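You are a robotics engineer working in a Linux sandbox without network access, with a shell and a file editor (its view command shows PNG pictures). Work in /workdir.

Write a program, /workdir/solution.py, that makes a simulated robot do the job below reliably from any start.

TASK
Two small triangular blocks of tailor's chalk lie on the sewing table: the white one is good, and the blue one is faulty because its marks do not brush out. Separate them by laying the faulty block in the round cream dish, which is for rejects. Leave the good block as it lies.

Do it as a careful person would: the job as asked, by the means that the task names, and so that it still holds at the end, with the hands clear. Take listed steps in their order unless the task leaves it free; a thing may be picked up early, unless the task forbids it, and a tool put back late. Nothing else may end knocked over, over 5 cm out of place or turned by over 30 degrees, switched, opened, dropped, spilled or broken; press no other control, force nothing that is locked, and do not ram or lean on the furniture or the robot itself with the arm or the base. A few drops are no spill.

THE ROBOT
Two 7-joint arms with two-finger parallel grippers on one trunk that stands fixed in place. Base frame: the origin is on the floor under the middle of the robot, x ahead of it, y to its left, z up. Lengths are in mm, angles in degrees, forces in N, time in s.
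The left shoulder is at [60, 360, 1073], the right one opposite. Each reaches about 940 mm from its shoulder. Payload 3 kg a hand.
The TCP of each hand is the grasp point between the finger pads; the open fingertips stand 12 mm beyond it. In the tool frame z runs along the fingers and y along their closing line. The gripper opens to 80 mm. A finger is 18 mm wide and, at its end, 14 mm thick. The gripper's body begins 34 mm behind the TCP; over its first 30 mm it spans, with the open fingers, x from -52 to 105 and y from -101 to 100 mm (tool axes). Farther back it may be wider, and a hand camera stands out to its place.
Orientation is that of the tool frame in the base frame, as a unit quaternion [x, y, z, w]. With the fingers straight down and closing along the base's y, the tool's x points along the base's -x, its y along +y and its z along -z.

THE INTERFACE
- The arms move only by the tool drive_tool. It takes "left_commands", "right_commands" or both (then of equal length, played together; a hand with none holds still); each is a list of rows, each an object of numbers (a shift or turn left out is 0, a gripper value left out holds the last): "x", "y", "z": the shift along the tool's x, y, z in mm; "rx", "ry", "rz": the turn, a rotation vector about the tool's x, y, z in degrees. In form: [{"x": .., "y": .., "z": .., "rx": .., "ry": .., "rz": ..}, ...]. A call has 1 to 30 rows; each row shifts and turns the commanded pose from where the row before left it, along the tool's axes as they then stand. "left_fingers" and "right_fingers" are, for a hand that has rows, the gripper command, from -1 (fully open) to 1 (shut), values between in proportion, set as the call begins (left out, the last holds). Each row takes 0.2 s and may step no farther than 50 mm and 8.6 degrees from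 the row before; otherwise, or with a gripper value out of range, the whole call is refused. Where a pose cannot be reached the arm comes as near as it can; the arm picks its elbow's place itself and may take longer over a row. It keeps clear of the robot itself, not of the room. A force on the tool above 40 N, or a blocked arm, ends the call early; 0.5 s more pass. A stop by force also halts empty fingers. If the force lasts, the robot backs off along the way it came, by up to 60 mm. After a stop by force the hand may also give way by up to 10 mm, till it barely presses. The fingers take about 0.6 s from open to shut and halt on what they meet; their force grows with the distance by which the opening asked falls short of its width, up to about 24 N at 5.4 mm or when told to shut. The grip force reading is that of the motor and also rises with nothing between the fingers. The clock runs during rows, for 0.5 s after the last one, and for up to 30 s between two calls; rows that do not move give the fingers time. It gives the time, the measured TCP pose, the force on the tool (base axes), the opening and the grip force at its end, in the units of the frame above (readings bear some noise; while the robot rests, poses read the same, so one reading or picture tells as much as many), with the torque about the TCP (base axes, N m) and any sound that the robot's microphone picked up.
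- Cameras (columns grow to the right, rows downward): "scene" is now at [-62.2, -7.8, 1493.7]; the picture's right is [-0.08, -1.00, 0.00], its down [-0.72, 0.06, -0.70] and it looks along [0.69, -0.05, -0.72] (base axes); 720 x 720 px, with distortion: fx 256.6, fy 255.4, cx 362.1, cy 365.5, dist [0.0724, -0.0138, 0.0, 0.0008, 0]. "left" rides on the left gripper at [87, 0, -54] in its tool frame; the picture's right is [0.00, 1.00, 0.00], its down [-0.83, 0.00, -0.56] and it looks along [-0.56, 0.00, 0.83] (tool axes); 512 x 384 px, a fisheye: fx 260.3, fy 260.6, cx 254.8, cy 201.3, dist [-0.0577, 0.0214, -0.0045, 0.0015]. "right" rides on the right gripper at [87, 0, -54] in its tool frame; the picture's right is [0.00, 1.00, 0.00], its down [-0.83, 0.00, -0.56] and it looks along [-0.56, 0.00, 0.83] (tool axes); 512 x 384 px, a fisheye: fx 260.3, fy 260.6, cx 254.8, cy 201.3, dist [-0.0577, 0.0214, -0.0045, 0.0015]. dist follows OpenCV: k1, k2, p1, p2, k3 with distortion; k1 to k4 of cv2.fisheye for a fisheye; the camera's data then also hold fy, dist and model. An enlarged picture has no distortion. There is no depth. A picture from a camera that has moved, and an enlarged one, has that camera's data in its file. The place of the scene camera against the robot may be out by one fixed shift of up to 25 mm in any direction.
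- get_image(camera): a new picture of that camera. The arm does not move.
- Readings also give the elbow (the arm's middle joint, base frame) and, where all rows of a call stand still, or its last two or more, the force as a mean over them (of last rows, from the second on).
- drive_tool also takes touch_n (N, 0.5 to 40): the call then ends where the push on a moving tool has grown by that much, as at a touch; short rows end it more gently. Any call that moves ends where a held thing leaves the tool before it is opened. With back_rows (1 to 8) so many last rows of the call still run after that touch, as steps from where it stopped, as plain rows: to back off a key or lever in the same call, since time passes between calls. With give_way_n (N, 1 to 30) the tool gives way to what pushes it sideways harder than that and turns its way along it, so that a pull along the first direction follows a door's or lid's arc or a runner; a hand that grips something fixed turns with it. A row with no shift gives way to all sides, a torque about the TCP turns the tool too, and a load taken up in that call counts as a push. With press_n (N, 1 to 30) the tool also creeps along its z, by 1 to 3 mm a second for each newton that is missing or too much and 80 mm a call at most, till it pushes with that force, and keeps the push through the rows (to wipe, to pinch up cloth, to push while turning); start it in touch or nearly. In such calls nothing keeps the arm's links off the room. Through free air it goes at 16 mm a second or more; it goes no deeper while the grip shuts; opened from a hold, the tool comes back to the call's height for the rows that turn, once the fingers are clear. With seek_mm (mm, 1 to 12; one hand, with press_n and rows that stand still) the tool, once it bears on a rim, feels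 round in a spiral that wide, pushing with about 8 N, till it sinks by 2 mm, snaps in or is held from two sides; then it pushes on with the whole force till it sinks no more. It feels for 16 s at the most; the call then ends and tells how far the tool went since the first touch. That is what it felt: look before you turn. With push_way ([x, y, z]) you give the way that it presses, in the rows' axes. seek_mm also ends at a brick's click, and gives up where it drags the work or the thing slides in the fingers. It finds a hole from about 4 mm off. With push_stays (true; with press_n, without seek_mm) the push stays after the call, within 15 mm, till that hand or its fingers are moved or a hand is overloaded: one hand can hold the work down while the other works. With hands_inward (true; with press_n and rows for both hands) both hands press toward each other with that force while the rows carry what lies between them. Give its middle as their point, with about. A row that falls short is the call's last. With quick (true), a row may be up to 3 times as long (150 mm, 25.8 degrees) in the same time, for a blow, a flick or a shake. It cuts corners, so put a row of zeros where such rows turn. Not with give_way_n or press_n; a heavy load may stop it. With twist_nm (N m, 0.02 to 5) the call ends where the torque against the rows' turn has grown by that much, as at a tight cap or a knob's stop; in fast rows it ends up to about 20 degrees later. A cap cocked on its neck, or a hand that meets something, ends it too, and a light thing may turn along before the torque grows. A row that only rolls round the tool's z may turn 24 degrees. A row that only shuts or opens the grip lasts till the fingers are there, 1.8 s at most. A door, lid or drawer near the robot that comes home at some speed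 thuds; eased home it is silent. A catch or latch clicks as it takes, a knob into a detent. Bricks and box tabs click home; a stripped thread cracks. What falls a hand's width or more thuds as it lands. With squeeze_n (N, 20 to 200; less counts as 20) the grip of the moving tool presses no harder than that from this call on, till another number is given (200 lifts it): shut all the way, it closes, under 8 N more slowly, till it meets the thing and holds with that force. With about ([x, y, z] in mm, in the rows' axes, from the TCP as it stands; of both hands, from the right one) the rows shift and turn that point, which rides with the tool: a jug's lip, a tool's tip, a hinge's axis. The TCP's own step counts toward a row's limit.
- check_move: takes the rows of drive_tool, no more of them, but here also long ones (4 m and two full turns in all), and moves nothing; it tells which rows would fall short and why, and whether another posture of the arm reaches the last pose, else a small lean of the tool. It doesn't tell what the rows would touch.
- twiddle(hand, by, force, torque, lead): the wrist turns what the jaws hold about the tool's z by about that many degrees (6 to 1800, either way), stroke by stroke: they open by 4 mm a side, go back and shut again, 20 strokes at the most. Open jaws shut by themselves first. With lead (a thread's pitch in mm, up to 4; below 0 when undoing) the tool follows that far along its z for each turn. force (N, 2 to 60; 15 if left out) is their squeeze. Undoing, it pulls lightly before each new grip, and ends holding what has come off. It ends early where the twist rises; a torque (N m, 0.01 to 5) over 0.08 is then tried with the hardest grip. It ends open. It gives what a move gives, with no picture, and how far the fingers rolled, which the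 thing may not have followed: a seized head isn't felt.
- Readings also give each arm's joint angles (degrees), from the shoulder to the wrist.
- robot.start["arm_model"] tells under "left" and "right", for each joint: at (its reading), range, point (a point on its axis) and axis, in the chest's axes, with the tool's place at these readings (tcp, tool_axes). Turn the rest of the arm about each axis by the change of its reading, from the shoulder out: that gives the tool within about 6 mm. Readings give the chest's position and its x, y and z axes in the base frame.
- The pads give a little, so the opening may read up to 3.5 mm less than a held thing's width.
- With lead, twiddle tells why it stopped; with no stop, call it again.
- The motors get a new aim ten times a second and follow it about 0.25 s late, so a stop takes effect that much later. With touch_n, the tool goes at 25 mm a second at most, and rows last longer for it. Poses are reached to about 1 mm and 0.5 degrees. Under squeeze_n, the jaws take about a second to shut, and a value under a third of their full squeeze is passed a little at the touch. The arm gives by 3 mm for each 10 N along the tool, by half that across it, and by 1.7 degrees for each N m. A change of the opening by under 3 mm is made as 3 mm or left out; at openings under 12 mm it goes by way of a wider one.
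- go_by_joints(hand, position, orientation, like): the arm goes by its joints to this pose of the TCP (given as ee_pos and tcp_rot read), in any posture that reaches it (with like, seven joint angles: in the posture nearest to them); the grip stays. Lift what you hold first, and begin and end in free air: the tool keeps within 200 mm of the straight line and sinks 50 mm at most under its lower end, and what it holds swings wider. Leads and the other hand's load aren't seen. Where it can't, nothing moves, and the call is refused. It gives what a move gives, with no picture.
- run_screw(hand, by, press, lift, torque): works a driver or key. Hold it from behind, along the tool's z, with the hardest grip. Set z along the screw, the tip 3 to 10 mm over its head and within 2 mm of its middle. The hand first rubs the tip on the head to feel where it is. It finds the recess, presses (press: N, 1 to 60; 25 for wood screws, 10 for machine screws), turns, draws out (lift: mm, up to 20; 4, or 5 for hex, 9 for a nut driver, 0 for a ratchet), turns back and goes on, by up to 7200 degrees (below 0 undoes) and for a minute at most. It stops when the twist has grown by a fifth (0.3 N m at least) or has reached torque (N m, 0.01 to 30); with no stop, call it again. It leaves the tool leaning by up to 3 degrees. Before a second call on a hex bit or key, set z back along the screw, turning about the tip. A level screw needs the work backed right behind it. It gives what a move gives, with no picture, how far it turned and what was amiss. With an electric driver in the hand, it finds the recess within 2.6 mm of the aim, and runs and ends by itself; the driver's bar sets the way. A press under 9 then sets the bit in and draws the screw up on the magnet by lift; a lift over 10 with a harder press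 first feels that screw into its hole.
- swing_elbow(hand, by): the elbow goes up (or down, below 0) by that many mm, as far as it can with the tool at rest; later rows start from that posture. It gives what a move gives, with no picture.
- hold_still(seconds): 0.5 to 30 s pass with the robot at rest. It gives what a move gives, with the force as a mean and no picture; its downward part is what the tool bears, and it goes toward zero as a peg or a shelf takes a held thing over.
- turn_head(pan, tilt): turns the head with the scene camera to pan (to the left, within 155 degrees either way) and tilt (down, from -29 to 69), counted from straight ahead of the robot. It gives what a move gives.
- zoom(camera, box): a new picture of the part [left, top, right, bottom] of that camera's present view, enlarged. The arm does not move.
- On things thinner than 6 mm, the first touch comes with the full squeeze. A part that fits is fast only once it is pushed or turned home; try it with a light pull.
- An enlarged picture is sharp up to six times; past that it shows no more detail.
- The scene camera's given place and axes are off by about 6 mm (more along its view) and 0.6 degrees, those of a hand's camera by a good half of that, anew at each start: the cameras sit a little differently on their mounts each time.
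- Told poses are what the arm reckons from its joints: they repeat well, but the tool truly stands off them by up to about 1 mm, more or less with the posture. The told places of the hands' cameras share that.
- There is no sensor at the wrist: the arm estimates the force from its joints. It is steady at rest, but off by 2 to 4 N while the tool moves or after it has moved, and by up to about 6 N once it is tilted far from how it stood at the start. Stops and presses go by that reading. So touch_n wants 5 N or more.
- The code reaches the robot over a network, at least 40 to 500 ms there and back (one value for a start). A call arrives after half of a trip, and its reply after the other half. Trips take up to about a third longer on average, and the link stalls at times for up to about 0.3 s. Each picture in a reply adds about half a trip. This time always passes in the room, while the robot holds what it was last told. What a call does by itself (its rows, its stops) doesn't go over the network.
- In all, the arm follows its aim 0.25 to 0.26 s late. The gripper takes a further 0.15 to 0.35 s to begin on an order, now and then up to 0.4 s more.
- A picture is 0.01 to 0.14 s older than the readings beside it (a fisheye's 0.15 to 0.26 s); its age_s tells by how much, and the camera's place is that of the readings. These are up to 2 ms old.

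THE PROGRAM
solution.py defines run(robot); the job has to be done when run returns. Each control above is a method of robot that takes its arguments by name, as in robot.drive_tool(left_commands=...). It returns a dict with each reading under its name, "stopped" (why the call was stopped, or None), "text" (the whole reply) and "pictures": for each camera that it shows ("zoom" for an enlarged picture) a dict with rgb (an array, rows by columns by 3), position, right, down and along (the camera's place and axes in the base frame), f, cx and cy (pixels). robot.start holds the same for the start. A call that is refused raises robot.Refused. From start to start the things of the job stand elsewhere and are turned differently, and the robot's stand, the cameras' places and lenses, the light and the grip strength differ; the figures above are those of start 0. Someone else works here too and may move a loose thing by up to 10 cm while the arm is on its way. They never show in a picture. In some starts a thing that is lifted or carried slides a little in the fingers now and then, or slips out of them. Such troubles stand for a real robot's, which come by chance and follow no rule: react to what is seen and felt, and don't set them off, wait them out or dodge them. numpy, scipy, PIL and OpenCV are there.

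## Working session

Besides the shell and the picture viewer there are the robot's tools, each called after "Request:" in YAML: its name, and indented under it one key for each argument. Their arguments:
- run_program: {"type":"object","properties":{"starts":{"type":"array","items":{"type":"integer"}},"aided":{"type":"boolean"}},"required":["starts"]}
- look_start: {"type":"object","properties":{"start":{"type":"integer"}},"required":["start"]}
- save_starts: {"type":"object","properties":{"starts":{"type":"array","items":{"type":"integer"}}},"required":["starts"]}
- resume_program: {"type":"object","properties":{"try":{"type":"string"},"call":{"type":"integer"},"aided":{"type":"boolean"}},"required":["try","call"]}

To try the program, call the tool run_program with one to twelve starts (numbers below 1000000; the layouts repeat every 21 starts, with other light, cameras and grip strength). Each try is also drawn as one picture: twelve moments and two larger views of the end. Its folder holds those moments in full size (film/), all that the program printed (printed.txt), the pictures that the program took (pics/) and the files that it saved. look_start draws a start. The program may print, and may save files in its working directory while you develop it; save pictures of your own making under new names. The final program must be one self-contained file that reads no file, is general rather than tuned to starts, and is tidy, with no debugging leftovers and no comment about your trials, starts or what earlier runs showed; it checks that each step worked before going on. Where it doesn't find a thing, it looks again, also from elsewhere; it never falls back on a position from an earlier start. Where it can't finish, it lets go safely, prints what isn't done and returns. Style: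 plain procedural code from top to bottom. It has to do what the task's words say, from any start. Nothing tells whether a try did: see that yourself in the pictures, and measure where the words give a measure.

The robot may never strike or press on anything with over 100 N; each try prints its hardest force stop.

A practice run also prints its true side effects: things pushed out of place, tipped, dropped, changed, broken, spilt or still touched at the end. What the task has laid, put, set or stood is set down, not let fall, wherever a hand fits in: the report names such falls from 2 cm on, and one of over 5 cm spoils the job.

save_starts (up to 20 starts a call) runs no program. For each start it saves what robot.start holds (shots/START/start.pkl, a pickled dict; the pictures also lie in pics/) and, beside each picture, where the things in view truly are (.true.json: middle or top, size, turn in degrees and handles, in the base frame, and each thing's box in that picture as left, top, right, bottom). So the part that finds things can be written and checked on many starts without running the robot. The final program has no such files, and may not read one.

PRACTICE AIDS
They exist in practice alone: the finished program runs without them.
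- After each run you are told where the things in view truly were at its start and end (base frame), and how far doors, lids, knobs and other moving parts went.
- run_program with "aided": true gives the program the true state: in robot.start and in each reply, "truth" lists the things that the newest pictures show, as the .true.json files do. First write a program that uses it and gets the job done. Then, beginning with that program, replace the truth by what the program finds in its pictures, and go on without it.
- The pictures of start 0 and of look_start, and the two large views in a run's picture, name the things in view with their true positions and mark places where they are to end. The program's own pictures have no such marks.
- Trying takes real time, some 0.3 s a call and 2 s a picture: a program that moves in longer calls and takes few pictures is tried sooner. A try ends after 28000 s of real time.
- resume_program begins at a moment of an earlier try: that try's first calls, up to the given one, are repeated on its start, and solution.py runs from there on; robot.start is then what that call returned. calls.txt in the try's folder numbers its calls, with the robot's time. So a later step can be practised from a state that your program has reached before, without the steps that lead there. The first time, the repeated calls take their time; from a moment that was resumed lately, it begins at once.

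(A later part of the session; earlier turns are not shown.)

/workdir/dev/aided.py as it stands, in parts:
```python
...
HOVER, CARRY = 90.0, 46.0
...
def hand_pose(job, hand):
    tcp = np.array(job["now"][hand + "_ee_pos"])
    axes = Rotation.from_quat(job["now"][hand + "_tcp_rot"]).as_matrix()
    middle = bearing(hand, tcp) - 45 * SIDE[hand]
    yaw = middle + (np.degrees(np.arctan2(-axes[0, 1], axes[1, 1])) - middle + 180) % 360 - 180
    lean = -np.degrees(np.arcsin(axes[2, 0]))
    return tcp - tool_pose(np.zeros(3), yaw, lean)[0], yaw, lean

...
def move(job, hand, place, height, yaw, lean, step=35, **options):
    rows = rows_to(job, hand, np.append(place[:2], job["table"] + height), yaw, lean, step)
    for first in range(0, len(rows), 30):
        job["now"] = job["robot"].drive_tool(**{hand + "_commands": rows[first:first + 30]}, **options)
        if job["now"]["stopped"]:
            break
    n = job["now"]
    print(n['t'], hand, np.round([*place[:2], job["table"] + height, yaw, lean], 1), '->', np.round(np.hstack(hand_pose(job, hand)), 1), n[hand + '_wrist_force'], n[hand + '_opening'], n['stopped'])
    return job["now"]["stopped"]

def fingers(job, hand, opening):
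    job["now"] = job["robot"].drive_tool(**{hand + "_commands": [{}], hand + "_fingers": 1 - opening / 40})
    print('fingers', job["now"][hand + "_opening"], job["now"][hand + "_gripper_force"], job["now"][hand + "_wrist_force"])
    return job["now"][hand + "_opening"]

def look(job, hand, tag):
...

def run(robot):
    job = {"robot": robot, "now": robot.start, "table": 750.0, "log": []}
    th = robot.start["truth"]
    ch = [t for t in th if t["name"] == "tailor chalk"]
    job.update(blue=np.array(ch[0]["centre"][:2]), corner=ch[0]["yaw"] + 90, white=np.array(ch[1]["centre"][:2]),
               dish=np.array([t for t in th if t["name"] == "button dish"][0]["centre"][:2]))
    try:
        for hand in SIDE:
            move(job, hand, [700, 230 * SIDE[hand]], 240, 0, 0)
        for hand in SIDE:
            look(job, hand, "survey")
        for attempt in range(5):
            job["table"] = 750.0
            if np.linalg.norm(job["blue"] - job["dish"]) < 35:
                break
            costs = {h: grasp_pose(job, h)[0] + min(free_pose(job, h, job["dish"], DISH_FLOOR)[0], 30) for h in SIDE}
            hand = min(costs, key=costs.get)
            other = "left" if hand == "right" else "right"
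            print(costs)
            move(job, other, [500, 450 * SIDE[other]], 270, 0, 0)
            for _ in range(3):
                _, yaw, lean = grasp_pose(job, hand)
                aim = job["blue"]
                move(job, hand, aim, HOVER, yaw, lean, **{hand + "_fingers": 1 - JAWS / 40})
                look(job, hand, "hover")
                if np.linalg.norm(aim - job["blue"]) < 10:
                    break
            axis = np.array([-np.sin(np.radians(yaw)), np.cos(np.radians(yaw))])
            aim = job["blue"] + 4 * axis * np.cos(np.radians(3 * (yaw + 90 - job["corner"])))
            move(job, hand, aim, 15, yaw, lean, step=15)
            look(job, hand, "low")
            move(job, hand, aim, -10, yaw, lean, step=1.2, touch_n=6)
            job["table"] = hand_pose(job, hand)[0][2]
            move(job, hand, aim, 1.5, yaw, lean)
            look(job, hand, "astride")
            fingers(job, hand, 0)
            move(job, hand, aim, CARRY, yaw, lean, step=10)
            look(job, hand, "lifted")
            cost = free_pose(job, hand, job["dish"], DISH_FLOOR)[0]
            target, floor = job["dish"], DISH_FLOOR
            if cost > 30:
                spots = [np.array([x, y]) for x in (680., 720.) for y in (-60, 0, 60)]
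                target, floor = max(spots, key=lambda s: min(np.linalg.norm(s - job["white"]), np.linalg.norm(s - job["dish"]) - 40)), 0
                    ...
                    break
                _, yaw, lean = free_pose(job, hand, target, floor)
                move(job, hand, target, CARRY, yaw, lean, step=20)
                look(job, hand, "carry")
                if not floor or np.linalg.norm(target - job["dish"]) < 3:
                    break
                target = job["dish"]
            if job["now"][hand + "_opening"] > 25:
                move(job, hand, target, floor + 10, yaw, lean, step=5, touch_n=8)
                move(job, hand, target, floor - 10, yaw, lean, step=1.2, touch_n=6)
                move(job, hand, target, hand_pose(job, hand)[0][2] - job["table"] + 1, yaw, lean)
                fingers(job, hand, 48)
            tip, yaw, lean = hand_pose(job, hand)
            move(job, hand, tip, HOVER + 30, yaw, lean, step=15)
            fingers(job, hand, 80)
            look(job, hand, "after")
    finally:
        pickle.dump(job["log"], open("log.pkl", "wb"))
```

Request:
run_program:
  starts: [0,9]
  aided: true

```text
start 0: the program ran to its end; ended at 67 s after 38 calls; force stops 1, the hardest at 107 N; side effects: none; picture: runs/006_start0/film.png
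truly, at the start (base frame, mm): tailor chalk middle [738.0, 92.0, 753.0], turned -41.0 degrees; button dish middle [702.0, -117.0, 767.0], turned -16.0 degrees; tailor chalk middle [855.0, -9.0, 753.0], turned -113.0 degrees
truly, at the end (base frame, mm): tailor chalk middle [704.0, -111.0, 760.0], turned -40.0 degrees; button dish middle [700.0, -113.0, 767.0], turned -18.0 degrees; tailor chalk middle [855.0, -9.0, 753.0], turned -113.0 degrees; felt pen middle [932.0, -309.0, 756.0], turned -18.0 degrees; pen cap middle [914.0, -367.0, 757.0], turned -18.0 degrees; stitch length dial middle [1094.0, -141.0, 984.0], turned to 100.0 degrees (shut 0.0, open 200.0); accessory drawer middle [1129.0, -26.0, 778.0], slid to 0.0 (shut 0.0, open 95.0); lint brush middle [1061.0, -350.0, 754.0], turned 10.0 degrees
truly, parts that move: stitch length dial turns from 0 (shut) to 200 (open) degrees: 100 at the start, 100 to 100 on the way, 100 at the end; stitch selector dial turns from 0 (shut) to 180 (open) degrees: 60 at the start, 60 to 60 on the way, 60 at the end; reverse lever slides from 0 (shut) to 20 (open) mm: -0 at the start, -0 to -0 on the way, -0 at the end; bobbin cover slides from 0 (shut) to 32 (open) mm: 0 at the start, 0 to 0 on the way, 0 at the end; accessory drawer slides from 0 (shut) to 95 (open) mm: 0 at the start, 0 to 0 on the way, 0 at the end; needle bar slides from 0 (shut) to 26 (open) mm: 0 at the start, 0 to 0 on the way, 0 at the end; presser foot slides from 0 (shut) to 9 (open) mm: 8 at the start, 8 to 8 on the way, 8 at the end
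 commanded pose now lies on the row's line, as far along as the tool got
19.7 left [738.   92.  751.8 -41.    0. ] -> [ 7.377e+02  9.210e+01  7.516e+02 -4.110e+01  1.000e-01] [-0.3, -1.3, 0.0] 60.1 None
fingers 0.0 18.8 [-1.0, -1.3, 0.0]
24.2 left [738.   92.  796.3 -41.    0. ] -> [ 7.375e+02  9.160e+01  7.966e+02 -4.110e+01 -2.000e-01] [-0.1, 0.4, -1.9] 0.0 None
26.8 left [ 7.375e+02  9.160e+01  8.703e+02 -4.110e+01 -2.000e-01] -> [ 7.374e+02  9.220e+01  8.703e+02 -4.110e+01  3.000e-01] [-2.1, -1.4, -0.4] 0.0 None
fingers 80.1 0.0 [-0.4, -0.9, -0.4]
{'left': np.float64(7.546838354849028), 'right': np.float64(1.0978180949386065)}
32.8 left [ 500.  450. 1020.    0.    0.] -> [ 4.9800e+02  4.5010e+02  1.0184e+03 -0.0000e+00  1.0000e-01] [-0.5, -2.6, -1.2] 80.1 None
37.4 right [729.5  38.8 840.   22.    0. ] -> [7.298e+02 3.860e+01 8.400e+02 2.190e+01 1.000e-01] [-0.5, -0.6, 2.9] 60.1 None
40.2 right [731.   35.1 765.   22.    0. ] -> [ 7.307e+02  3.530e+01  7.651e+02  2.190e+01 -2.000e-01] [0.0, -1.0, 2.2] 60.1 None
44.9 right [731.   35.1 740.   22.    0. ] -> [7.314e+02 3.580e+01 7.504e+02 2.190e+01 1.000e-01] [0.5, 0.6, 3.3] 60.1 stopped in row 16 (right hand): the force on the tool changed by as much as was asked; the commanded pose now lies on the row's line, as far along as the tool got
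46.1 right [731.   35.1 751.9  22.    0. ] -> [7.305e+02 3.470e+01 7.517e+02 2.230e+01 2.000e-01] [0.1, 0.7, 1.9] 60.1 None
fingers 37.2 23.9 [0.2, 0.6, 1.8]
50.7 right [731.   35.1 796.4  22.    0. ] -> [ 7.305e+02  3.560e+01  7.963e+02  2.180e+01 -1.000e-01] [-0.1, 1.2, 1.6] 37.2 None
54.0 right [ 702.  -117.   796.4   20.7    0. ] -> [ 7.029e+02 -1.175e+02  7.971e+02  2.080e+01 -5.000e-01] [0.0, 0.2, 1.7] 37.2 None
57.0 right [ 702.  -117.   766.4   20.7    0. ] -> [ 7.018e+02 -1.170e+02  7.656e+02  2.070e+01  7.000e-01] [0.0, -0.3, 1.8] 37.2 None
59.5 right [ 702.  -117.   746.4   20.7    0. ] -> [ 7.020e+02 -1.171e+02  7.591e+02  2.070e+01  3.000e-01] [0.2, 0.5, 3.0] 37.2 stopped in row 8 (right hand): the force on the tool changed by as much as was asked; the commanded pose now lies on the row's line, as far along as the tool got
60.8 right [ 702.  -117.   760.1   20.7    0. ] -> [ 701.9 -117.1  760.1   20.8   -0. ] [0.5, 0.2, 3.1] 37.2 None
fingers 40.8 0.8 [2.1, -1.3, 8.8]
64.9 right [ 7.028e+02 -1.172e+02  8.704e+02  2.070e+01  2.000e-01] -> [ 7.030e+02 -1.176e+02  8.679e+02  2.070e+01  2.000e-01] [-0.4, -0.8, 2.9] 40.8 None
fingers 79.8 0.1 [-0.4, -0.7, 3.0]

start 9: the program ran to its end; ended at 138 s after 84 calls; force stops 0; side effects: button dish was pushed out of place; chalk blue was dropped, not set down; tailor chalk was let fall 8 cm into its place; picture: runs/006_start9/film.png
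truly, at the start (base frame, mm): tailor chalk middle [662.0, 314.0, 753.0], turned -67.0 degrees; button dish middle [786.0, -131.0, 767.0], turned -125.0 degrees; tailor chalk middle [857.0, 304.0, 753.0], turned -88.0 degrees; pen cap middle [914.0, -317.0, 757.0], turned -18.0 degrees; felt pen middle [932.0, -259.0, 756.0], turned -18.0 degrees
truly, at the end (base frame, mm): tailor chalk middle [842.0, -294.0, 762.0], turned -65.0 degrees; button dish middle [830.0, -288.0, 767.0], turned 139.0 degrees; tailor chalk middle [857.0, 304.0, 753.0], turned -88.0 degrees; pen cap middle [914.0, -317.0, 757.0], turned -18.0 degrees; felt pen middle [932.0, -259.0, 756.0], turned -18.0 degrees; sewing pedal middle [1009.0, -460.0, 787.0], turned to -0.0 degrees (shut 0.0, open 12.0); lint brush middle [1061.0, -300.0, 754.0], turned 10.0 degrees; foot control middle [1010.0, -460.0, 763.0], turned -90.0 degrees; stitch selector dial middle [1093.0, -122.0, 904.0], turned to 60.0 degrees (shut 0.0, open 180.0); stitch length dial middle [1094.0, -91.0, 984.0], turned to 100.0 degrees (shut 0.0, open 200.0); handwheel middle [1167.0, -204.0, 987.0], turned to -0.0 degrees (shut 0.0, open 360.0); pedal cord middle [1177.0, -343.0, 767.0]; button middle [1108.0, -600.0, 752.0], turned -90.0 degrees
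truly, parts that move: stitch length dial turns from 0 (shut) to 200 (open) degrees: 100 at the start, 100 to 100 on the way, 100 at the end; stitch selector dial turns from 0 (shut) to 180 (open) degrees: 60 at the start, 60 to 60 on the way, 60 at the end; reverse lever slides from 0 (shut) to 20 (open) mm: -0 at the start, -0 to -0 on the way, -0 at the end; sewing pedal turns from 0 (shut) to 12 (open) degrees: -0 at the start, -0 to -0 on the way, -0 at the end; accessory drawer slides from 0 (shut) to 95 (open) mm: 0 at the start, 0 to 0 on the way, 0 at the end; handwheel turns from 0 (shut) to 360 (open) degrees: -0 at the start, -0 to -0 on the way, -0 at the end; bobbin cover slides from 0 (shut) to 32 (open) mm: 0 at the start, 0 to 0 on the way, 0 at the end
  7.590e+02  1.020e+01  1.000e-01] [-0.1, 1.7, -0.1] 37.4 stopped in row 11 (right hand): the force on the tool changed by as much as was asked; the commanded pose now lies on the row's line, as far along as the tool got
94.6 right [ 782.  -229.   760.    10.3    0. ] -> [ 7.816e+02 -2.290e+02  7.600e+02  1.020e+01  1.000e-01] [1.1, -0.1, -0.7] 37.4 None
fingers 43.4 0.1 [0.8, -0.1, -0.4]
102.6 right [ 7.817e+02 -2.290e+02  8.716e+02  1.020e+01 -3.000e-01] -> [ 7.808e+02 -2.290e+02  8.713e+02  1.020e+01 -1.000e-01] [-1.2, 0.5, -0.1] 48.3 None
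fingers 80.1 0.1 [-1.3, 0.6, -0.3]
{'left': inf, 'right': np.float64(2.8709914568976598)}
105.1 left [ 500.  450. 1020.    0.    0.] -> [ 4.9990e+02  4.5030e+02  1.0203e+03 -2.0000e-01  1.0000e-01] [4.1, 0.0, -0.2] 80.1 None
108.1 right [ 800.  -572.6  840.   -39.     0. ] -> [ 8.005e+02 -5.726e+02  8.390e+02 -3.900e+01 -1.000e-01] [0.7, -0.4, -0.5] 59.8 None
110.1 right [ 802.5 -569.5  765.   -39.     0. ] -> [ 8.029e+02 -5.697e+02  7.651e+02 -3.900e+01 -1.000e-01] [-0.8, 0.4, -0.9] 59.8 None
114.1 right [ 802.5 -569.5  740.   -39.     0. ] -> [ 802.3 -569.3  751.3  -39.    -0. ] [-0.2, -1.2, 0.1] 59.8 stopped in row 16 (right hand): the force on the tool changed by as much as was asked; the commanded pose now lies on the row's line, as far along as the tool got
115.1 right [ 802.5 -569.5  752.8  -39.     0. ] -> [ 802.4 -569.4  752.2  -39.    -0. ] [-1.5, -0.9, 0.6] 59.8 None
fingers 37.1 37.0 [-1.2, -1.0, -0.3]
118.4 right [ 802.5 -569.5  797.3  -39.     0. ] -> [ 802.6 -569.8  797.4  -39.    -0. ] [-1.2, 0.9, -2.0] 37.1 None
122.2 right [ 807.  -294.   797.3    5.     0. ] -> [ 8.063e+02 -2.936e+02  7.970e+02  5.000e+00  1.000e-01] [0.1, -0.9, -1.5] 37.1 None
124.5 right [ 807.  -294.   767.3    5.     0. ] -> [ 806.5 -294.2  767.     5.4   -0. ] [0.3, 0.8, 0.8] 37.1 None
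127.1 right [ 807.  -294.   747.3    5.     0. ] -> [ 8.072e+02 -2.941e+02  7.590e+02  5.200e+00 -1.000e-01] [-0.7, -0.2, 0.8] 37.1 stopped in row 10 (right hand): the force on the tool changed by as much as was asked; the commanded pose now lies on the row's line, as far along as the tool got
128.2 right [ 807. -294.  760.    5.    0.] -> [ 8.063e+02 -2.942e+02  7.602e+02  5.200e+00 -1.000e-01] [-0.4, 0.2, 0.0] 37.1 None
fingers 43.0 0.1 [-0.7, -0.4, -0.2]
136.2 right [ 8.063e+02 -2.943e+02  8.713e+02  5.200e+00 -1.000e-01] -> [ 8.074e+02 -2.942e+02  8.709e+02  5.200e+00 -1.000e-01] [0.5, -1.1, -1.5] 43.0 None
fingers 79.8 0.0 [0.4, -0.3, -0.4]
```

```bash
cd /workdir; cat > dev/fmt.py <<'E'
import sys,re
for l in sys.stdin:
    l=re.sub(r'-?\d\.\d+e[+-]\d+',lambda m:'%.1f'%float(m.group()),l); l=re.sub(' +',' ',l).replace("; the commanded pose now lies on the row's line, as far along as the tool got",'').replace('the force on the tool changed by as much as was asked','TOUCH')
    print(l.rstrip()[:420])
E
head -7 runs/006_start0/printed.txt | python3 dev/fmt.py; echo; head -45 runs/006_start9/printed.txt | python3 dev/fmt.py; python3 - <<'E'
import pickle,numpy as np
for s in(0,9):
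  for l in pickle.load(open(f'/workdir/runs/006_start{s}/log.pkl','rb')): print(l['now']['t'],l['tag'],np.round(l['blue']),l['dish'],end=' | ')
  print()
E
```

```text
1.9 left [700. 230. 990. 0. 0.] -> [ 700.2 230.6 989.9 0.0 -0.1] [-2.0, -1.3, -0.1] 80.1 None
4.5 right [ 700. -230. 990. 0. 0.] -> [ 699.7 -229.4 989.1 0. -0. ] [-1.1, -0.6, 1.1] 80.1 None
{'left': np.float64(8.391887430256718), 'right': np.float64(12.296651938509687)}
8.6 right [ 500. -450. 1020. 0. 0.] -> [ 499.5 -450.1 1020.3 0.0 0.1] [0.5, -0.3, 2.7] 80.1 None
10.9 left [735.4 89. 840. -41. 0. ] -> [ 735.4 89.2 840.0 -40.9 0.1] [-1.0, -1.0, -2.0] 60.1 None
13.7 left [738. 92. 765. -41. 0.] -> [ 738.7 92.1 765.1 -40.9 -0.2] [-0.3, -1.6, 0.2] 60.1 None
18.4 left [738. 92. 740. -41. 0.] -> [ 738.2 91.9 750.3 -41.1 0.1] [-1.0, -1.6, 0.4] 60.1 stopped in row 16 (left hand): TOUCH

1.4 left [700. 230. 990. 0. 0.] -> [ 699.6 229.7 989.2 0.0 -0.1] [1.1, 2.7, -1.0] 80.1 None
3.2 right [ 700. -230. 990. 0. 0.] -> [ 699.9 -228.8 989.7 0. -0. ] [-0.5, 0.0, -1.5] 80.1 None
{'left': np.float64(30.3068581043551), 'right': np.float64(inf)}
6.3 right [ 500. -450. 1020. 0. 0.] -> [ 500.0 -451.4 1020.5 -0.1 0.1] [0.7, -0.2, 0.8] 80.1 None
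8.4 left [658.3 312.4 840. -7. 0. ] -> [ 659.1 313.0 840.2 -7.2 -0.1] [-0.6, 0.4, 1.4] 59.8 None
10.6 left [657.8 308.5 765. -7. 0. ] -> [ 657.4 308.3 765.6 -7.2 -0.1] [3.6, 0.4, 1.1] 59.8 None
14.7 left [657.8 308.5 740. -7. 0. ] -> [658.1 308.2 750.4 -6.8 -0. ] [4.7, 2.4, 0.4] 59.8 stopped in row 16 (left hand): TOUCH
15.7 left [657.8 308.5 751.9 -7. 0. ] -> [ 657.1 307.8 751.8 -7.1 0.3] [4.9, 2.5, -0.5] 59.8 None
fingers 37.1 36.8 [4.9, 2.5, -0.4]
19.4 left [657.8 308.5 796.4 -7. 0. ] -> [ 658.3 309.2 797.0 -7.0 -0.1] [2.3, -0.1, -1.5] 37.1 None
23.1 left [680. 60. 796.4 -25.8 0. ] -> [ 679.6 59.9 796.5 -25.8 0.2] [2.0, 1.5, 0.1] 37.1 None
25.7 left [680. 60. 760.4 -25.8 0. ] -> [ 680.1 59.9 761.2 -25.8 0.1] [3.0, 1.6, 0.7] 37.1 None
28.5 left [680. 60. 740.4 -25.8 0. ] -> [ 680.8 59.7 751.5 -25.8 -0.1] [1.7, 0.7, 2.8] 37.1 stopped in row 11 (left hand): TOUCH
29.5 left [680. 60. 752.5 -25.8 0. ] -> [ 679.6 60.6 752.5 -25.8 -0.1] [1.9, 0.8, 1.5] 37.1 None
fingers 47.9 0.0 [1.8, 0.7, 1.7]
33.2 left [ 679.5 60.5 870.4 -25.8 -0.1] -> [ 679.5 60.0 870.2 -25.8 -0.1] [1.7, 1.3, -0.4] 47.9 None
fingers 80.1 0.1 [1.7, 1.3, -0.4]
{'left': np.float64(30.052429622573886), 'right': np.float64(0.030387012477427255)}
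38.2 left [ 500. 450. 1020. 0. 0.] -> [ 501.8 451.0 1019.7 -0.2 0.1] [2.1, -1.6, -0.1] 80.1 None
42.4 right [681. 62.7 840. 34. 0. ] -> [ 681.2 62.1 840.2 33.8 -0.1] [1.3, -0.5, -2.0] 59.8 None
44.6 right [678.8 66. 765. 34. 0. ] -> [678.5 66.6 765.8 34.2 0.1] [0.1, 0.1, -0.4] 59.8 None
48.6 right [678.8 66. 740. 34. 0. ] -> [679.3 66.6 751.3 34.1 0.2] [-0.8, -1.4, 0.7] 59.8 stopped in row 15 (right hand): TOUCH
49.6 right [678.8 66. 752.8 34. 0. ] -> [ 678.7 66.3 752.5 34.2 -0.3] [1.0, 0.0, -0.3] 59.8 None
fingers 37.1 37.1 [1.1, -0.1, -0.3]
53.6 right [678.8 66. 797.3 34. 0. ] -> [ 678.2 66.3 797.9 33.7 -0.1] [-0.1, -0.6, -0.2] 37.1 None
57.0 right [ 786. -131. 797.3 17.5 0. ] -> [ 787.1 -131.5 795.7 17.6 0. ] [-0.5, -1.6, -3.1] 37.1 None
59.2 right [ 786. -131. 767.3 17.5 0. ] -> [ 785.5 -130.6 767.6 17.6 0. ] [0.7, 1.4, 0.9] 37.1 None
61.9 right [ 786. -131. 747.3 17.5 0. ] -> [ 785.6 -130.7 759.3 17.2 0.2] [0.1, -0.1, 1.4] 37.1 stopped in row 11 (right hand): TOUCH
63.0 right [ 786. -131. 760.3 17.5 0. ] -> [ 786.5 -130.3 760.2 17.2 0.2] [-1.1, -0.1, 0.3] 37.1 None
fingers 42.7 0.1 [-1.6, 0.8, -0.2]
71.0 right [ 786.6 -130.3 871.3 17.2 -0.3] -> [ 785.3 -131.1 870.7 17.2 -0.3] [0.7, -0.4, -2.4] 42.7 None
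fingers 79.8 0.1 [0.0, -0.5, -1.1]
{'left': np.float64(75.97039357108626), 'right': np.float64(0.3661165619210265)}
73.7 left [ 500. 450. 1020. 0. 0.] -> [ 500.2 450.6 1019.9 -0.2 0.1] [2.7, -1.3, 0.0] 80.1 None
74.9 right [787.6 -79.7 840. 24. 0. ] -> [ 787.5 -79.0 839.4 24.2 -0.5] [-0.2, 0.1, -1.9] 59.8 None
76.9 right [786. -76. 765. 24. 0.] -> [786. -77. 765. 24.2 0. ] [0.3, 0.4, -1.4] 59.8 None
80.8 right [786. -76. 740. 24. 0.] -> [ 786.0 -76.5 751.6 24.2 -0.2] [0.7, -0.4, -0.3] 59.8 stopped in row 15 (right hand): TOUCH
81.8 right [786. -76. 753.1 24. 0. ] -> [ 785.9 -75.5 752.2 23.7 0.3] [0.7, 0.7, -2.1] 59.8 None
fingers 37.4 37.1 [-0.6, 0.7, -0.1]
85.5 right [786. -76. 797.6 24. 0. ] -> [ 785.8 -76.3 797.8 24.2 -0.1] [0.9, -1.2, -0.7] 37.4 None
88.2 right [ 782. -229. 797.6 10.3 0. ] -> [ 780.9 -229.5 798.8 10.3 0.2] [0.9, -1.8, -1.0] 37.4 None
90.8 right [ 782. -229. 767.6 10.3 0. ] -> [ 783.0 -228.6 767.1 9.9 -0.2] [0.1, 0.5, -1.0] 37.4 None
93.5 right [ 782. -229. 747.6 10.3 0. ] -> [ 782.7 -228.8 759.0 10.2 0.1] [-0.1, 1.7, -0.1] 37.4 stopped in row 11 (right hand): TOUCH
94.6 right [ 782. -229. 760. 10.3 0. ] -> [ 781.6 -229.0 760.0 10.2 0.1] [1.1, -0.1, -0.7] 37.4 None
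fingers 43.4 0.1 [0.8, -0.1, -0.4]
4.5 survey [735.  89.] [ 702. -117.] | 4.5 survey [735.  89.] [ 702. -117.] | 10.9 hover [735.  89.] [ 702. -117.] | 13.7 low [730.  39.] [ 702. -117.] | 19.7 astride [730.  39.] [ 702. -117.] | 24.2 lifted [730.  39.] [ 702. -117.] | 28.5 after [730.  39.] [ 702. -117.] | 37.4 hover [730.  39.] [ 702. -117.] | 40.2 low [730.  39.] [ 702. -117.] | 46.1 astride [730.  39.] [ 702. -117.] | 50.7 lifted [729.  39.] [ 702. -117.] | 54.0 carry [ 701. -114.] [ 702. -117.] | 66.4 after [ 701. -114.] [ 700. -113.] | 
3.2 survey [658. 312.] [ 786. -131.] | 3.2 survey [658. 312.] [ 786. -131.] | 8.4 hover [658. 312.] [ 786. -131.] | 10.6 low [658. 312.] [ 786. -131.] | 15.7 astride [658. 312.] [ 786. -131.] | 19.4 lifted [659. 313.] [ 786. -131.] | 23.1 carry [681.  63.] [ 786. -131.] | 34.4 after [681.  63.] [ 786. -131.] | 42.4 hover [681.  63.] [ 786. -131.] | 44.6 low [681.  63.] [ 786. -131.] | 49.6 astride [681.  63.] [ 786. -131.] | 53.6 lifted [681.  62.] [ 786. -131.] | 57.0 carry [ 789. -136.] [ 786. -131.] | 72.4 after [788. -80.] [ 785. -227.] | 74.9 hover [788. -80.] [ 782. -229.] | 76.9 low [788. -80.] [ 782. -229.] | 81.8 astride [788. -80.] [ 782. -229.] | 85.5 lifted [789. -81.] [ 782. -229.] | 88.2 carry [ 783. -234.] [ 782. -229.] | 103.8 after [ 800. -573.] [ 807. -294.] | 108.1 hover [ 800. -573.] [ 807. -294.] | 110.1 low [ 800. -573.] [ 807. -294.] | 115.1 astride [ 800. -573.] [ 807. -294.] | 118.4 lifted [ 800. -575.] [ 807. -294.] | 122.2 carry [ 807. -299.] [ 807. -294.] | 137.4 after [ 838. -296.] [ 830. -288.] | 
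```

View /workdir/runs/006_start9/film.png

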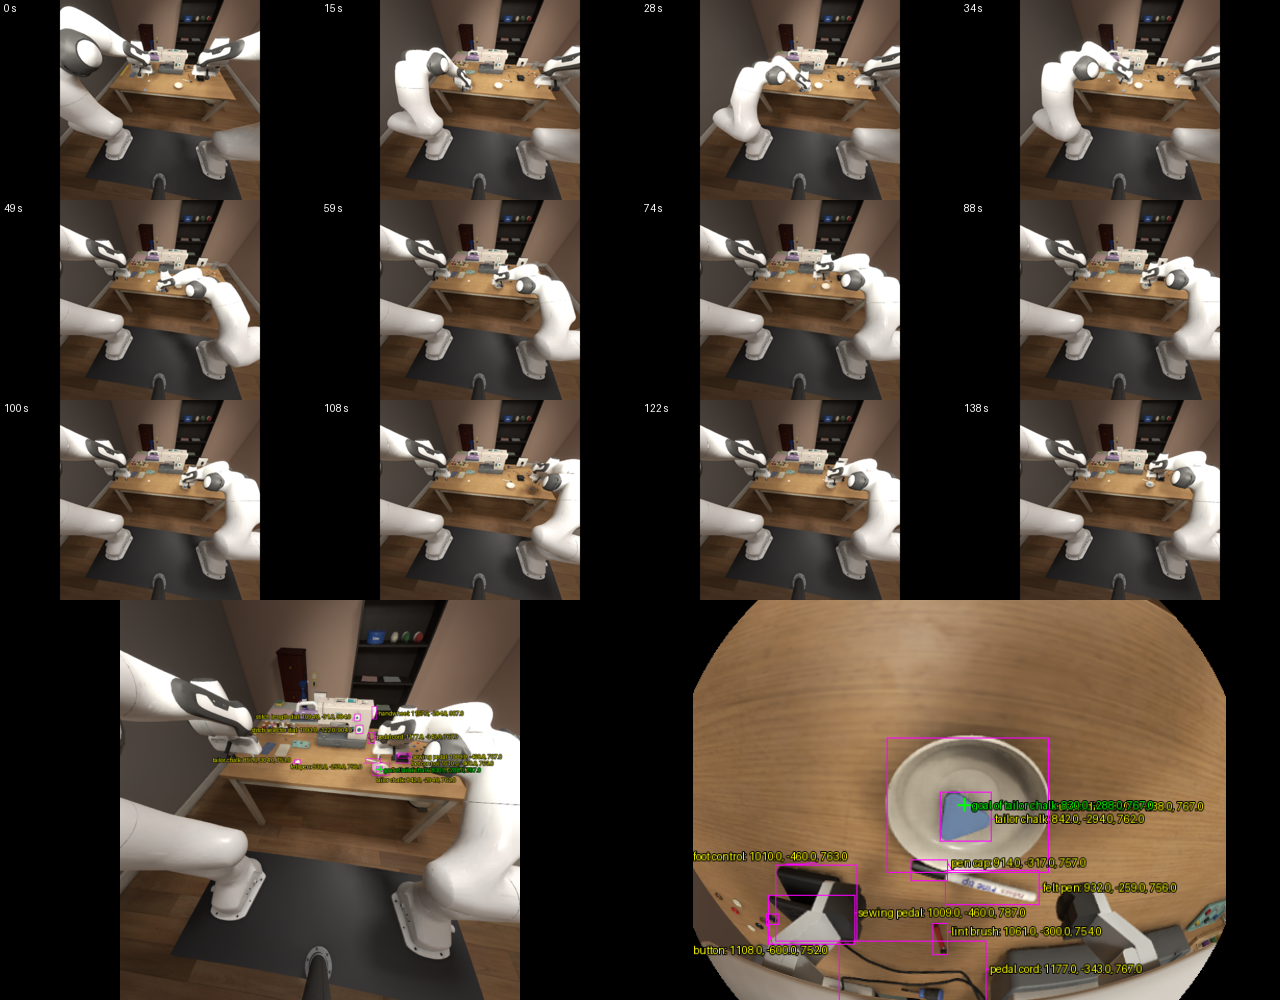

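```bash
cd /workdir; python3 - <<'E'
s=open('dev/aided.py').read()
s=s[:s.index('def run(')]
s=s.replace("    print(n['t'], hand,","    0 and print(n['t'], hand,").replace("    print('fingers'","    0 and print('fingers'")
s+='''
def run(robot):
    np.set_printoptions(suppress=True)
    job = {"robot": robot, "now": robot.start, "table": 750.0, "log": []}
    d=np.array([t for t in robot.start["truth"] if t["name"] == "button dish"][0]["centre"][:2])
    h='right'
    move(job,h,d+[0,-150],15,0,0); move(job,h,d+[0,-150],-10,0,0,step=1,touch_n=5); print('table',np.round(hand_pose(job,h)[0],1))
    move(job,h,d+[0,-150],50,0,0)
    top=12
    for o in (14,26,32,37,41,45,49,53,58,64,70):
        move(job,h,d,45,0,0,step=15); fingers(job,h,o)
        s1=move(job,h,d,top+14,0,0,step=3,touch_n=5)
        s2=s1 or move(job,h,d,0,0,0,step=1,touch_n=5)
        tip=hand_pose(job,h)[0]; top=tip[2]-750
        print(o,np.round(tip,1),bool(s1),job['now'][h+'_wrist_force'],[t['centre'] for t in job['now']["truth"] if t["name"] == "button dish"])
    move(job,h,d,100,0,0,step=15)
'''
open('solution.py','w').write(s)
E
```

```text
(no output)
```

Request:
run_program:
  starts: [14]
  aided: true

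```text
start 14: the program ran to its end; ended at 110 s after 48 calls; force stops 0; side effects: none; picture: runs/007_start14/film.png
truly, at the start (base frame, mm): tailor chalk middle [712.0, 102.0, 753.0], turned -17.0 degrees; button dish middle [704.0, -129.0, 767.0], turned 120.0 degrees; tailor chalk middle [788.0, 41.0, 753.0], turned -125.0 degrees
truly, at the end (base frame, mm): tailor chalk middle [712.0, 102.0, 753.0], turned -17.0 degrees; button dish middle [703.0, -130.0, 767.0], turned 120.0 degrees; tailor chalk middle [788.0, 41.0, 753.0], turned -125.0 degrees; felt pen middle [932.0, -259.0, 756.0], turned -18.0 degrees; pen cap middle [914.0, -317.0, 757.0], turned -18.0 degrees; stitch selector dial middle [1093.0, -122.0, 904.0], turned to 60.0 degrees (shut 0.0, open 180.0); reverse lever middle [1095.0, -74.0, 910.0], slid to -0.0 (shut 0.0, open 20.0); stitch length dial middle [1094.0, -91.0, 984.0], turned to 100.0 degrees (shut 0.0, open 200.0); lint brush middle [1061.0, -300.0, 754.0], turned 10.0 degrees
truly, parts that move: sewing pedal turns from 0 (shut) to 12 (open) degrees: -0 at the start, -0 to -0 on the way, -0 at the end; stitch selector dial turns from 0 (shut) to 180 (open) degrees: 60 at the start, 60 to 60 on the way, 60 at the end; reverse lever slides from 0 (shut) to 20 (open) mm: -0 at the start, -0 to -0 on the way, -0 at the end; stitch length dial turns from 0 (shut) to 200 (open) degrees: 100 at the start, 100 to 100 on the way, 100 at the end
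table [ 704.2 -279.2  751.1]
14 [ 703.6 -129.5  758.3] False [-0.2, -0.4, 1.7] [[704.0, -129.0, 767.0]]
26 [ 704.1 -128.7  758.1] False [-0.3, 0.2, 2.7] [[704.0, -129.0, 767.0]]
32 [ 704.3 -129.4  758.1] False [-0.8, 0.5, 2.4] [[704.0, -129.0, 767.0]]
37 [ 704.7 -128.5  758.4] False [0.0, 0.8, 2.9] [[704.0, -129.0, 767.0]]
41 [ 704.3 -129.1  762.8] False [-0.2, -1.1, 2.5] [[704.0, -129.0, 767.0]]
45 [ 704.1 -128.4  763.4] False [0.1, 0.2, 1.5] [[704.0, -129.0, 767.0]]
49 [ 704.2 -129.6  764.6] False [-0.9, 1.0, 2.9] [[704.0, -129.0, 767.0]]
53 [ 703.8 -129.7  765.4] False [-0.2, -0.3, 1.8] [[704.0, -129.0, 767.0]]
58 [ 703.9 -129.1  766.7] False [-0.5, 0.7, 3.0] [[704.0, -129.0, 767.0]]
64 [ 704.2 -128.4  770.6] False [0.1, -0.6, 2.3] [[704.0, -129.0, 767.0]]
70 [ 704.3 -128.5  777.2] False [-0.7, -0.5, 1.5] [[703.0, -129.0, 767.0]]
```

```bash
cd /workdir; python3 - <<'E'
s=open('dev/aided.py').read()
a=s.index("                move(job, hand, target, floor + 10"); b=s.index("            tip, yaw, lean = hand_pose(job, hand)\n            move(job, hand, tip, HOVER + 30")
s=s[:a]+"""                move(job, hand, target, 15 if floor else 2, yaw, lean, step=3, touch_n=6)
                fingers(job, hand, 45)
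"""+s[b:]
s=s.replace("""            look(job, hand, "low")
""","""            look(job, hand, "low")
            if np.linalg.norm(aim - job["blue"]) > 8:
                move(job, hand, aim, HOVER, yaw, lean, step=15)
                continue
""")
s=s.replace('job["now"][hand + "_wrist_force"])\n    return job["now"][hand + "_opening"]','job["now"][hand + "_wrist_force"], job["now"]["stopped"])\n    return job["now"][hand + "_opening"]')
s=s.replace("import pickle\n","import pickle, builtins\ndef print(*a):\n    builtins.print(*a, file=open('trace.txt','a'))\n")
open('dev/aided.py','w').write(s);open('solution.py','w').write(s)
E
```

```text
(no output)
```

Request:
run_program:
  starts: [1,2,6,11,19,38]
  aided: true

```text
start 1: the program ran to its end; ended at 37 s after 22 calls; force stops 0; side effects: none; picture: runs/008_start1/film.png
truly, at the start (base frame, mm): tailor chalk middle [818.0, 44.0, 753.0], turned 46.0 degrees; button dish middle [670.0, -19.0, 767.0], turned 90.0 degrees; tailor chalk middle [671.0, 473.0, 753.0], turned 151.0 degrees
truly, at the end (base frame, mm): tailor chalk middle [667.0, -10.0, 760.0], turned 29.0 degrees; button dish middle [670.0, -19.0, 767.0], turned 90.0 degrees; felt pen middle [882.0, -258.0, 756.0], turned -18.0 degrees; pen cap middle [864.0, -317.0, 757.0], turned -18.0 degrees; stitch selector dial middle [1043.0, -122.0, 904.0], turned to 60.0 degrees (shut 0.0, open 180.0); stitch length dial middle [1044.0, -91.0, 984.0], turned to 100.0 degrees (shut 0.0, open 200.0); bobbin cover middle [1053.0, 140.0, 822.0], slid to 0.0 (shut 0.0, open 32.0); accessory drawer middle [1079.0, 24.0, 778.0], slid to 0.0 (shut 0.0, open 95.0); sewing machine middle [1113.0, -1.0, 902.0], turned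 -90.0 degrees
truly, parts that move: bobbin cover slides from 0 (shut) to 32 (open) mm: 0 at the start, 0 to 0 on the way, 0 at the end; presser foot slides from 0 (shut) to 9 (open) mm: 8 at the start, 8 to 8 on the way, 8 at the end; stitch length dial turns from 0 (shut) to 200 (open) degrees: 100 at the start, 100 to 100 on the way, 100 at the end; stitch selector dial turns from 0 (shut) to 180 (open) degrees: 60 at the start, 60 to 60 on the way, 60 at the end; reverse lever slides from 0 (shut) to 20 (open) mm: -0 at the start, -0 to -0 on the way, -0 at the end; sewing pedal turns from 0 (shut) to 12 (open) degrees: -0 at the start, -0 to -0 on the way, -0 at the end; handwheel turns from 0 (shut) to 360 (open) degrees: -0 at the start, -0 to -0 on the way, -0 at the end; needle bar slides from 0 (shut) to 26 (open) mm: 0 at the start, 0 to 0 on the way, 0 at the end

start 2: the program ran to its end; ended at 39 s after 23 calls; force stops 0; side effects: none; picture: runs/008_start2/film.png
truly, at the start (base frame, mm): tailor chalk middle [732.0, 135.0, 753.0], turned -48.0 degrees; button dish middle [727.0, -480.0, 767.0], turned -104.0 degrees; tailor chalk middle [664.0, -204.0, 753.0], turned -127.0 degrees
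truly, at the end (base frame, mm): tailor chalk middle [730.0, -474.0, 760.0], turned -71.0 degrees; button dish middle [727.0, -480.0, 767.0], turned -104.0 degrees; tailor chalk middle [664.0, -204.0, 753.0], turned -127.0 degrees; pen cap middle [864.0, -367.0, 757.0], turned -18.0 degrees; sewing pedal middle [959.0, -510.0, 787.0], turned to -0.0 degrees (shut 0.0, open 12.0); foot control middle [960.0, -510.0, 763.0], turned -90.0 degrees; felt pen middle [882.0, -308.0, 756.0], turned -18.0 degrees; lint brush middle [1011.0, -350.0, 754.0], turned 10.0 degrees; button middle [1058.0, -650.0, 752.0], turned -90.0 degrees; pedal cord middle [1127.0, -393.0, 767.0]; button middle [1081.0, -684.0, 752.0], turned -50.0 degrees; button middle [1046.0, -738.0, 752.0], turned -10.0 degrees; stitch selector dial middle [1043.0, -172.0, 904.0], turned to 60.0 degrees (shut 0.0, open 180.0); button middle [1121.0, -642.0, 752.0], turned 70.0 degrees
truly, parts that move: bobbin cover slides from 0 (shut) to 32 (open) mm: 0 at the start, 0 to 0 on the way, 0 at the end; stitch length dial turns from 0 (shut) to 200 (open) degrees: 100 at the start, 100 to 100 on the way, 100 at the end; stitch selector dial turns from 0 (shut) to 180 (open) degrees: 60 at the start, 60 to 60 on the way, 60 at the end; reverse lever slides from 0 (shut) to 20 (open) mm: -0 at the start, -0 to -0 on the way, -0 at the end; stitch width dial turns from 0 (shut) to 88 (open) degrees: 0 at the start, 0 to 0 on the way, 0 at the end; handwheel turns from 0 (shut) to 360 (open) degrees: -0 at the start, -0 to -0 on the way, -0 at the end; needle position dial turns from 0 (shut) to 48 (open) degrees: 24 at the start, 24 to 24 on the way, 24 at the end; power switch slides from 0 (shut) to 9 (open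) mm: -0 at the start, -0 to -0 on the way, -0 at the end

start 6: the program ran to its end; ended at 33 s after 22 calls; force stops 0; side effects: none; picture: runs/008_start6/film.png
truly, at the start (base frame, mm): tailor chalk middle [852.0, 230.0, 753.0], turned -136.0 degrees; button dish middle [817.0, 22.0, 767.0], turned 95.0 degrees; tailor chalk middle [685.0, 342.0, 753.0], turned 10.0 degrees
truly, at the end (base frame, mm): tailor chalk middle [819.0, 16.0, 760.0], turned -144.0 degrees; button dish middle [817.0, 22.0, 767.0], turned 95.0 degrees; tailor chalk middle [685.0, 342.0, 753.0], turned 10.0 degrees; felt pen middle [932.0, -209.0, 756.0], turned -18.0 degrees; stitch selector dial middle [1093.0, -72.0, 904.0], turned to 60.0 degrees (shut 0.0, open 180.0); stitch length dial middle [1094.0, -41.0, 984.0], turned to 100.0 degrees (shut 0.0, open 200.0); pen cap middle [914.0, -267.0, 757.0], turned -18.0 degrees; accessory drawer middle [1129.0, 74.0, 778.0], slid to 0.0 (shut 0.0, open 95.0); bobbin cover middle [1103.0, 190.0, 822.0], slid to 0.0 (shut 0.0, open 32.0); sewing machine middle [1163.0, 49.0, 902.0], turned -90.0 degrees; needle bar middle [1151.0, 189.0, 884.0], slid to 0.0 (shut 0.0, open 26.0); presser foot middle [1163.0, 190.0, 855.0], slid to 8.0 (shut 0.0, open 9.0); lint brush middle [1061.0, -250.0, 754.0], turned 10.0 degrees; handwheel middle [1167.0, -154.0, 987.0], turned to -0.0 degrees (shut 0.0, open 360.0); thread spool middle [1191.0, 15.0, 1041.0], turned 179.0 degrees; spool cap middle [1191.0, 46.0, 1042.0], turned -90.0 degrees
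truly, parts that move: bobbin cover slides from 0 (shut) to 32 (open) mm: 0 at the start, 0 to 0 on the way, 0 at the end; sewing pedal turns from 0 (shut) to 12 (open) degrees: -0 at the start, -0 to -0 on the way, -0 at the end; stitch selector dial turns from 0 (shut) to 180 (open) degrees: 60 at the start, 60 to 60 on the way, 60 at the end; stitch length dial turns from 0 (shut) to 200 (open) degrees: 100 at the start, 100 to 100 on the way, 100 at the end; needle bar slides from 0 (shut) to 26 (open) mm: 0 at the start, 0 to 0 on the way, 0 at the end; presser foot slides from 0 (shut) to 9 (open) mm: 8 at the start, 8 to 8 on the way, 8 at the end; accessory drawer slides from 0 (shut) to 95 (open) mm: 0 at the start, 0 to 0 on the way, 0 at the end; handwheel turns from 0 (shut) to 360 (open) degrees: -0 at the start, -0 to -0 on the way, -0 at the end

start 11: the program ran to its end; ended at 35 s after 22 calls; force stops 0; side effects: none; picture: runs/008_start11/film.png
truly, at the start (base frame, mm): tailor chalk middle [851.0, -203.0, 753.0], turned -62.0 degrees; button dish middle [692.0, -182.0, 767.0], turned -95.0 degrees; tailor chalk middle [668.0, 282.0, 753.0], turned -111.0 degrees
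truly, at the end (base frame, mm): tailor chalk middle [693.0, -174.0, 760.0], turned -45.0 degrees; button dish middle [692.0, -182.0, 767.0], turned -95.0 degrees; tailor chalk middle [668.0, 282.0, 753.0], turned -111.0 degrees; felt pen middle [932.0, -258.0, 756.0], turned -18.0 degrees; pen cap middle [914.0, -317.0, 757.0], turned -18.0 degrees; stitch selector dial middle [1093.0, -122.0, 904.0], turned to 60.0 degrees (shut 0.0, open 180.0); lint brush middle [1061.0, -300.0, 754.0], turned 10.0 degrees; stitch length dial middle [1094.0, -91.0, 984.0], turned to 100.0 degrees (shut 0.0, open 200.0); sewing pedal middle [1009.0, -460.0, 787.0], turned to -0.0 degrees (shut 0.0, open 12.0); foot control middle [1010.0, -460.0, 763.0], turned -90.0 degrees
truly, parts that move: stitch length dial turns from 0 (shut) to 200 (open) degrees: 100 at the start, 100 to 100 on the way, 100 at the end; stitch selector dial turns from 0 (shut) to 180 (open) degrees: 60 at the start, 60 to 60 on the way, 60 at the end; sewing pedal turns from 0 (shut) to 12 (open) degrees: -0 at the start, -0 to -0 on the way, -0 at the end; reverse lever slides from 0 (shut) to 20 (open) mm: -0 at the start, -0 to -0 on the way, -0 at the end; handwheel turns from 0 (shut) to 360 (open) degrees: -0 at the start, -0 to -0 on the way, -0 at the end; accessory drawer slides from 0 (shut) to 95 (open) mm: 0 at the start, 0 to 0 on the way, 0 at the end; bobbin cover slides from 0 (shut) to 32 (open) mm: 0 at the start, 0 to 0 on the way, 0 at the end

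start 19: the program ran to its end; ended at 40 s after 22 calls; force stops 0; side effects: none; picture: runs/008_start19/film.png
truly, at the start (base frame, mm): tailor chalk middle [881.0, 336.0, 753.0], turned -38.0 degrees; button dish middle [719.0, 19.0, 767.0], turned -149.0 degrees; tailor chalk middle [679.0, 389.0, 753.0], turned -63.0 degrees; pen cap middle [914.0, -317.0, 757.0], turned -18.0 degrees; felt pen middle [932.0, -258.0, 756.0], turned -18.0 degrees
truly, at the end (base frame, mm): tailor chalk middle [726.0, 11.0, 760.0], turned -87.0 degrees; button dish middle [719.0, 19.0, 767.0], turned -149.0 degrees; tailor chalk middle [679.0, 389.0, 753.0], turned -63.0 degrees; felt pen middle [932.0, -258.0, 756.0], turned -18.0 degrees; reverse lever middle [1095.0, -74.0, 910.0], slid to -0.0 (shut 0.0, open 20.0); stitch selector dial middle [1093.0, -122.0, 904.0], turned to 60.0 degrees (shut 0.0, open 180.0); stitch length dial middle [1094.0, -91.0, 984.0], turned to 100.0 degrees (shut 0.0, open 200.0); pen cap middle [914.0, -317.0, 757.0], turned -18.0 degrees; accessory drawer middle [1129.0, 24.0, 778.0], slid to 0.0 (shut 0.0, open 95.0); needle position dial middle [1121.0, 17.0, 1020.0], turned to 24.0 degrees (shut 0.0, open 48.0); thread tension dial middle [1121.0, 104.0, 1020.0], turned to 41.1 degrees (shut 0.0, open 110.0); stitch width dial middle [1121.0, -93.0, 1020.0], turned to 0.0 degrees (shut 0.0, open 88.0); sewing machine middle [1163.0, -1.0, 902.0], turned -90.0 degrees; bobbin middle [1059.0, 283.0, 760.0], turned -90.0 degrees
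truly, parts that move: thread tension dial turns from 0 (shut) to 110 (open) degrees: 41.1 at the start, 41.1 to 41.1 on the way, 41.1 at the end; stitch length dial turns from 0 (shut) to 200 (open) degrees: 100 at the start, 100 to 100 on the way, 100 at the end; stitch selector dial turns from 0 (shut) to 180 (open) degrees: 60 at the start, 60 to 60 on the way, 60 at the end; reverse lever slides from 0 (shut) to 20 (open) mm: -0 at the start, -0 to -0 on the way, -0 at the end; sewing pedal turns from 0 (shut) to 12 (open) degrees: -0 at the start, -0 to -0 on the way, -0 at the end; stitch width dial turns from 0 (shut) to 88 (open) degrees: 0 at the start, 0 to 0 on the way, 0 at the end; bobbin cover slides from 0 (shut) to 32 (open) mm: 0 at the start, 0 to 0 on the way, 0 at the end; needle bar slides from 0 (shut) to 26 (open) mm: 0 at the start, 0 to 0 on the way, 0 at the end

start 38: the program ran to its end; ended at 62 s after 38 calls; force stops 0; side effects: none; picture: runs/008_start38/film.png
truly, at the start (base frame, mm): tailor chalk middle [748.0, -55.0, 753.0], turned 152.0 degrees; button dish middle [779.0, -249.0, 767.0], turned 120.0 degrees; tailor chalk middle [828.0, -63.0, 753.0], turned -83.0 degrees
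truly, at the end (base frame, mm): tailor chalk middle [772.0, -256.0, 760.0], turned 129.0 degrees; button dish middle [779.0, -249.0, 767.0], turned 120.0 degrees; tailor chalk middle [828.0, -63.0, 753.0], turned -83.0 degrees; pen cap middle [914.0, -267.0, 757.0], turned -18.0 degrees; felt pen middle [932.0, -208.0, 756.0], turned -18.0 degrees; sewing pedal middle [1009.0, -410.0, 787.0], turned to -0.0 degrees (shut 0.0, open 12.0); foot control middle [1010.0, -410.0, 763.0], turned -90.0 degrees; lint brush middle [1061.0, -250.0, 754.0], turned 10.0 degrees; stitch selector dial middle [1093.0, -72.0, 904.0], turned to 60.0 degrees (shut 0.0, open 180.0); reverse lever middle [1095.0, -24.0, 910.0], slid to -0.0 (shut 0.0, open 20.0); stitch length dial middle [1094.0, -41.0, 984.0], turned to 100.0 degrees (shut 0.0, open 200.0); handwheel middle [1167.0, -153.0, 987.0], turned to -0.0 degrees (shut 0.0, open 360.0); pedal cord middle [1177.0, -293.0, 767.0]; stitch width dial middle [1121.0, -43.0, 1020.0], turned to 0.0 degrees (shut 0.0, open 88.0)
truly, parts that move: bobbin cover slides from 0 (shut) to 32 (open) mm: 0 at the start, 0 to 0 on the way, 0 at the end; sewing pedal turns from 0 (shut) to 12 (open) degrees: -0 at the start, -0 to -0 on the way, -0 at the end; stitch selector dial turns from 0 (shut) to 180 (open) degrees: 60 at the start, 60 to 60 on the way, 60 at the end; stitch length dial turns from 0 (shut) to 200 (open) degrees: 100 at the start, 100 to 100 on the way, 100 at the end; reverse lever slides from 0 (shut) to 20 (open) mm: -0 at the start, -0 to -0 on the way, -0 at the end; accessory drawer slides from 0 (shut) to 95 (open) mm: 0 at the start, 0 to 0 on the way, 0 at the end; stitch width dial turns from 0 (shut) to 88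 (open) degrees: 0 at the start, 0 to 0 on the way, 0 at the end; power switch slides from 0 (shut) to 9 (open) mm: -0 at the start, -0 to -0 on the way, -0 at the end
```

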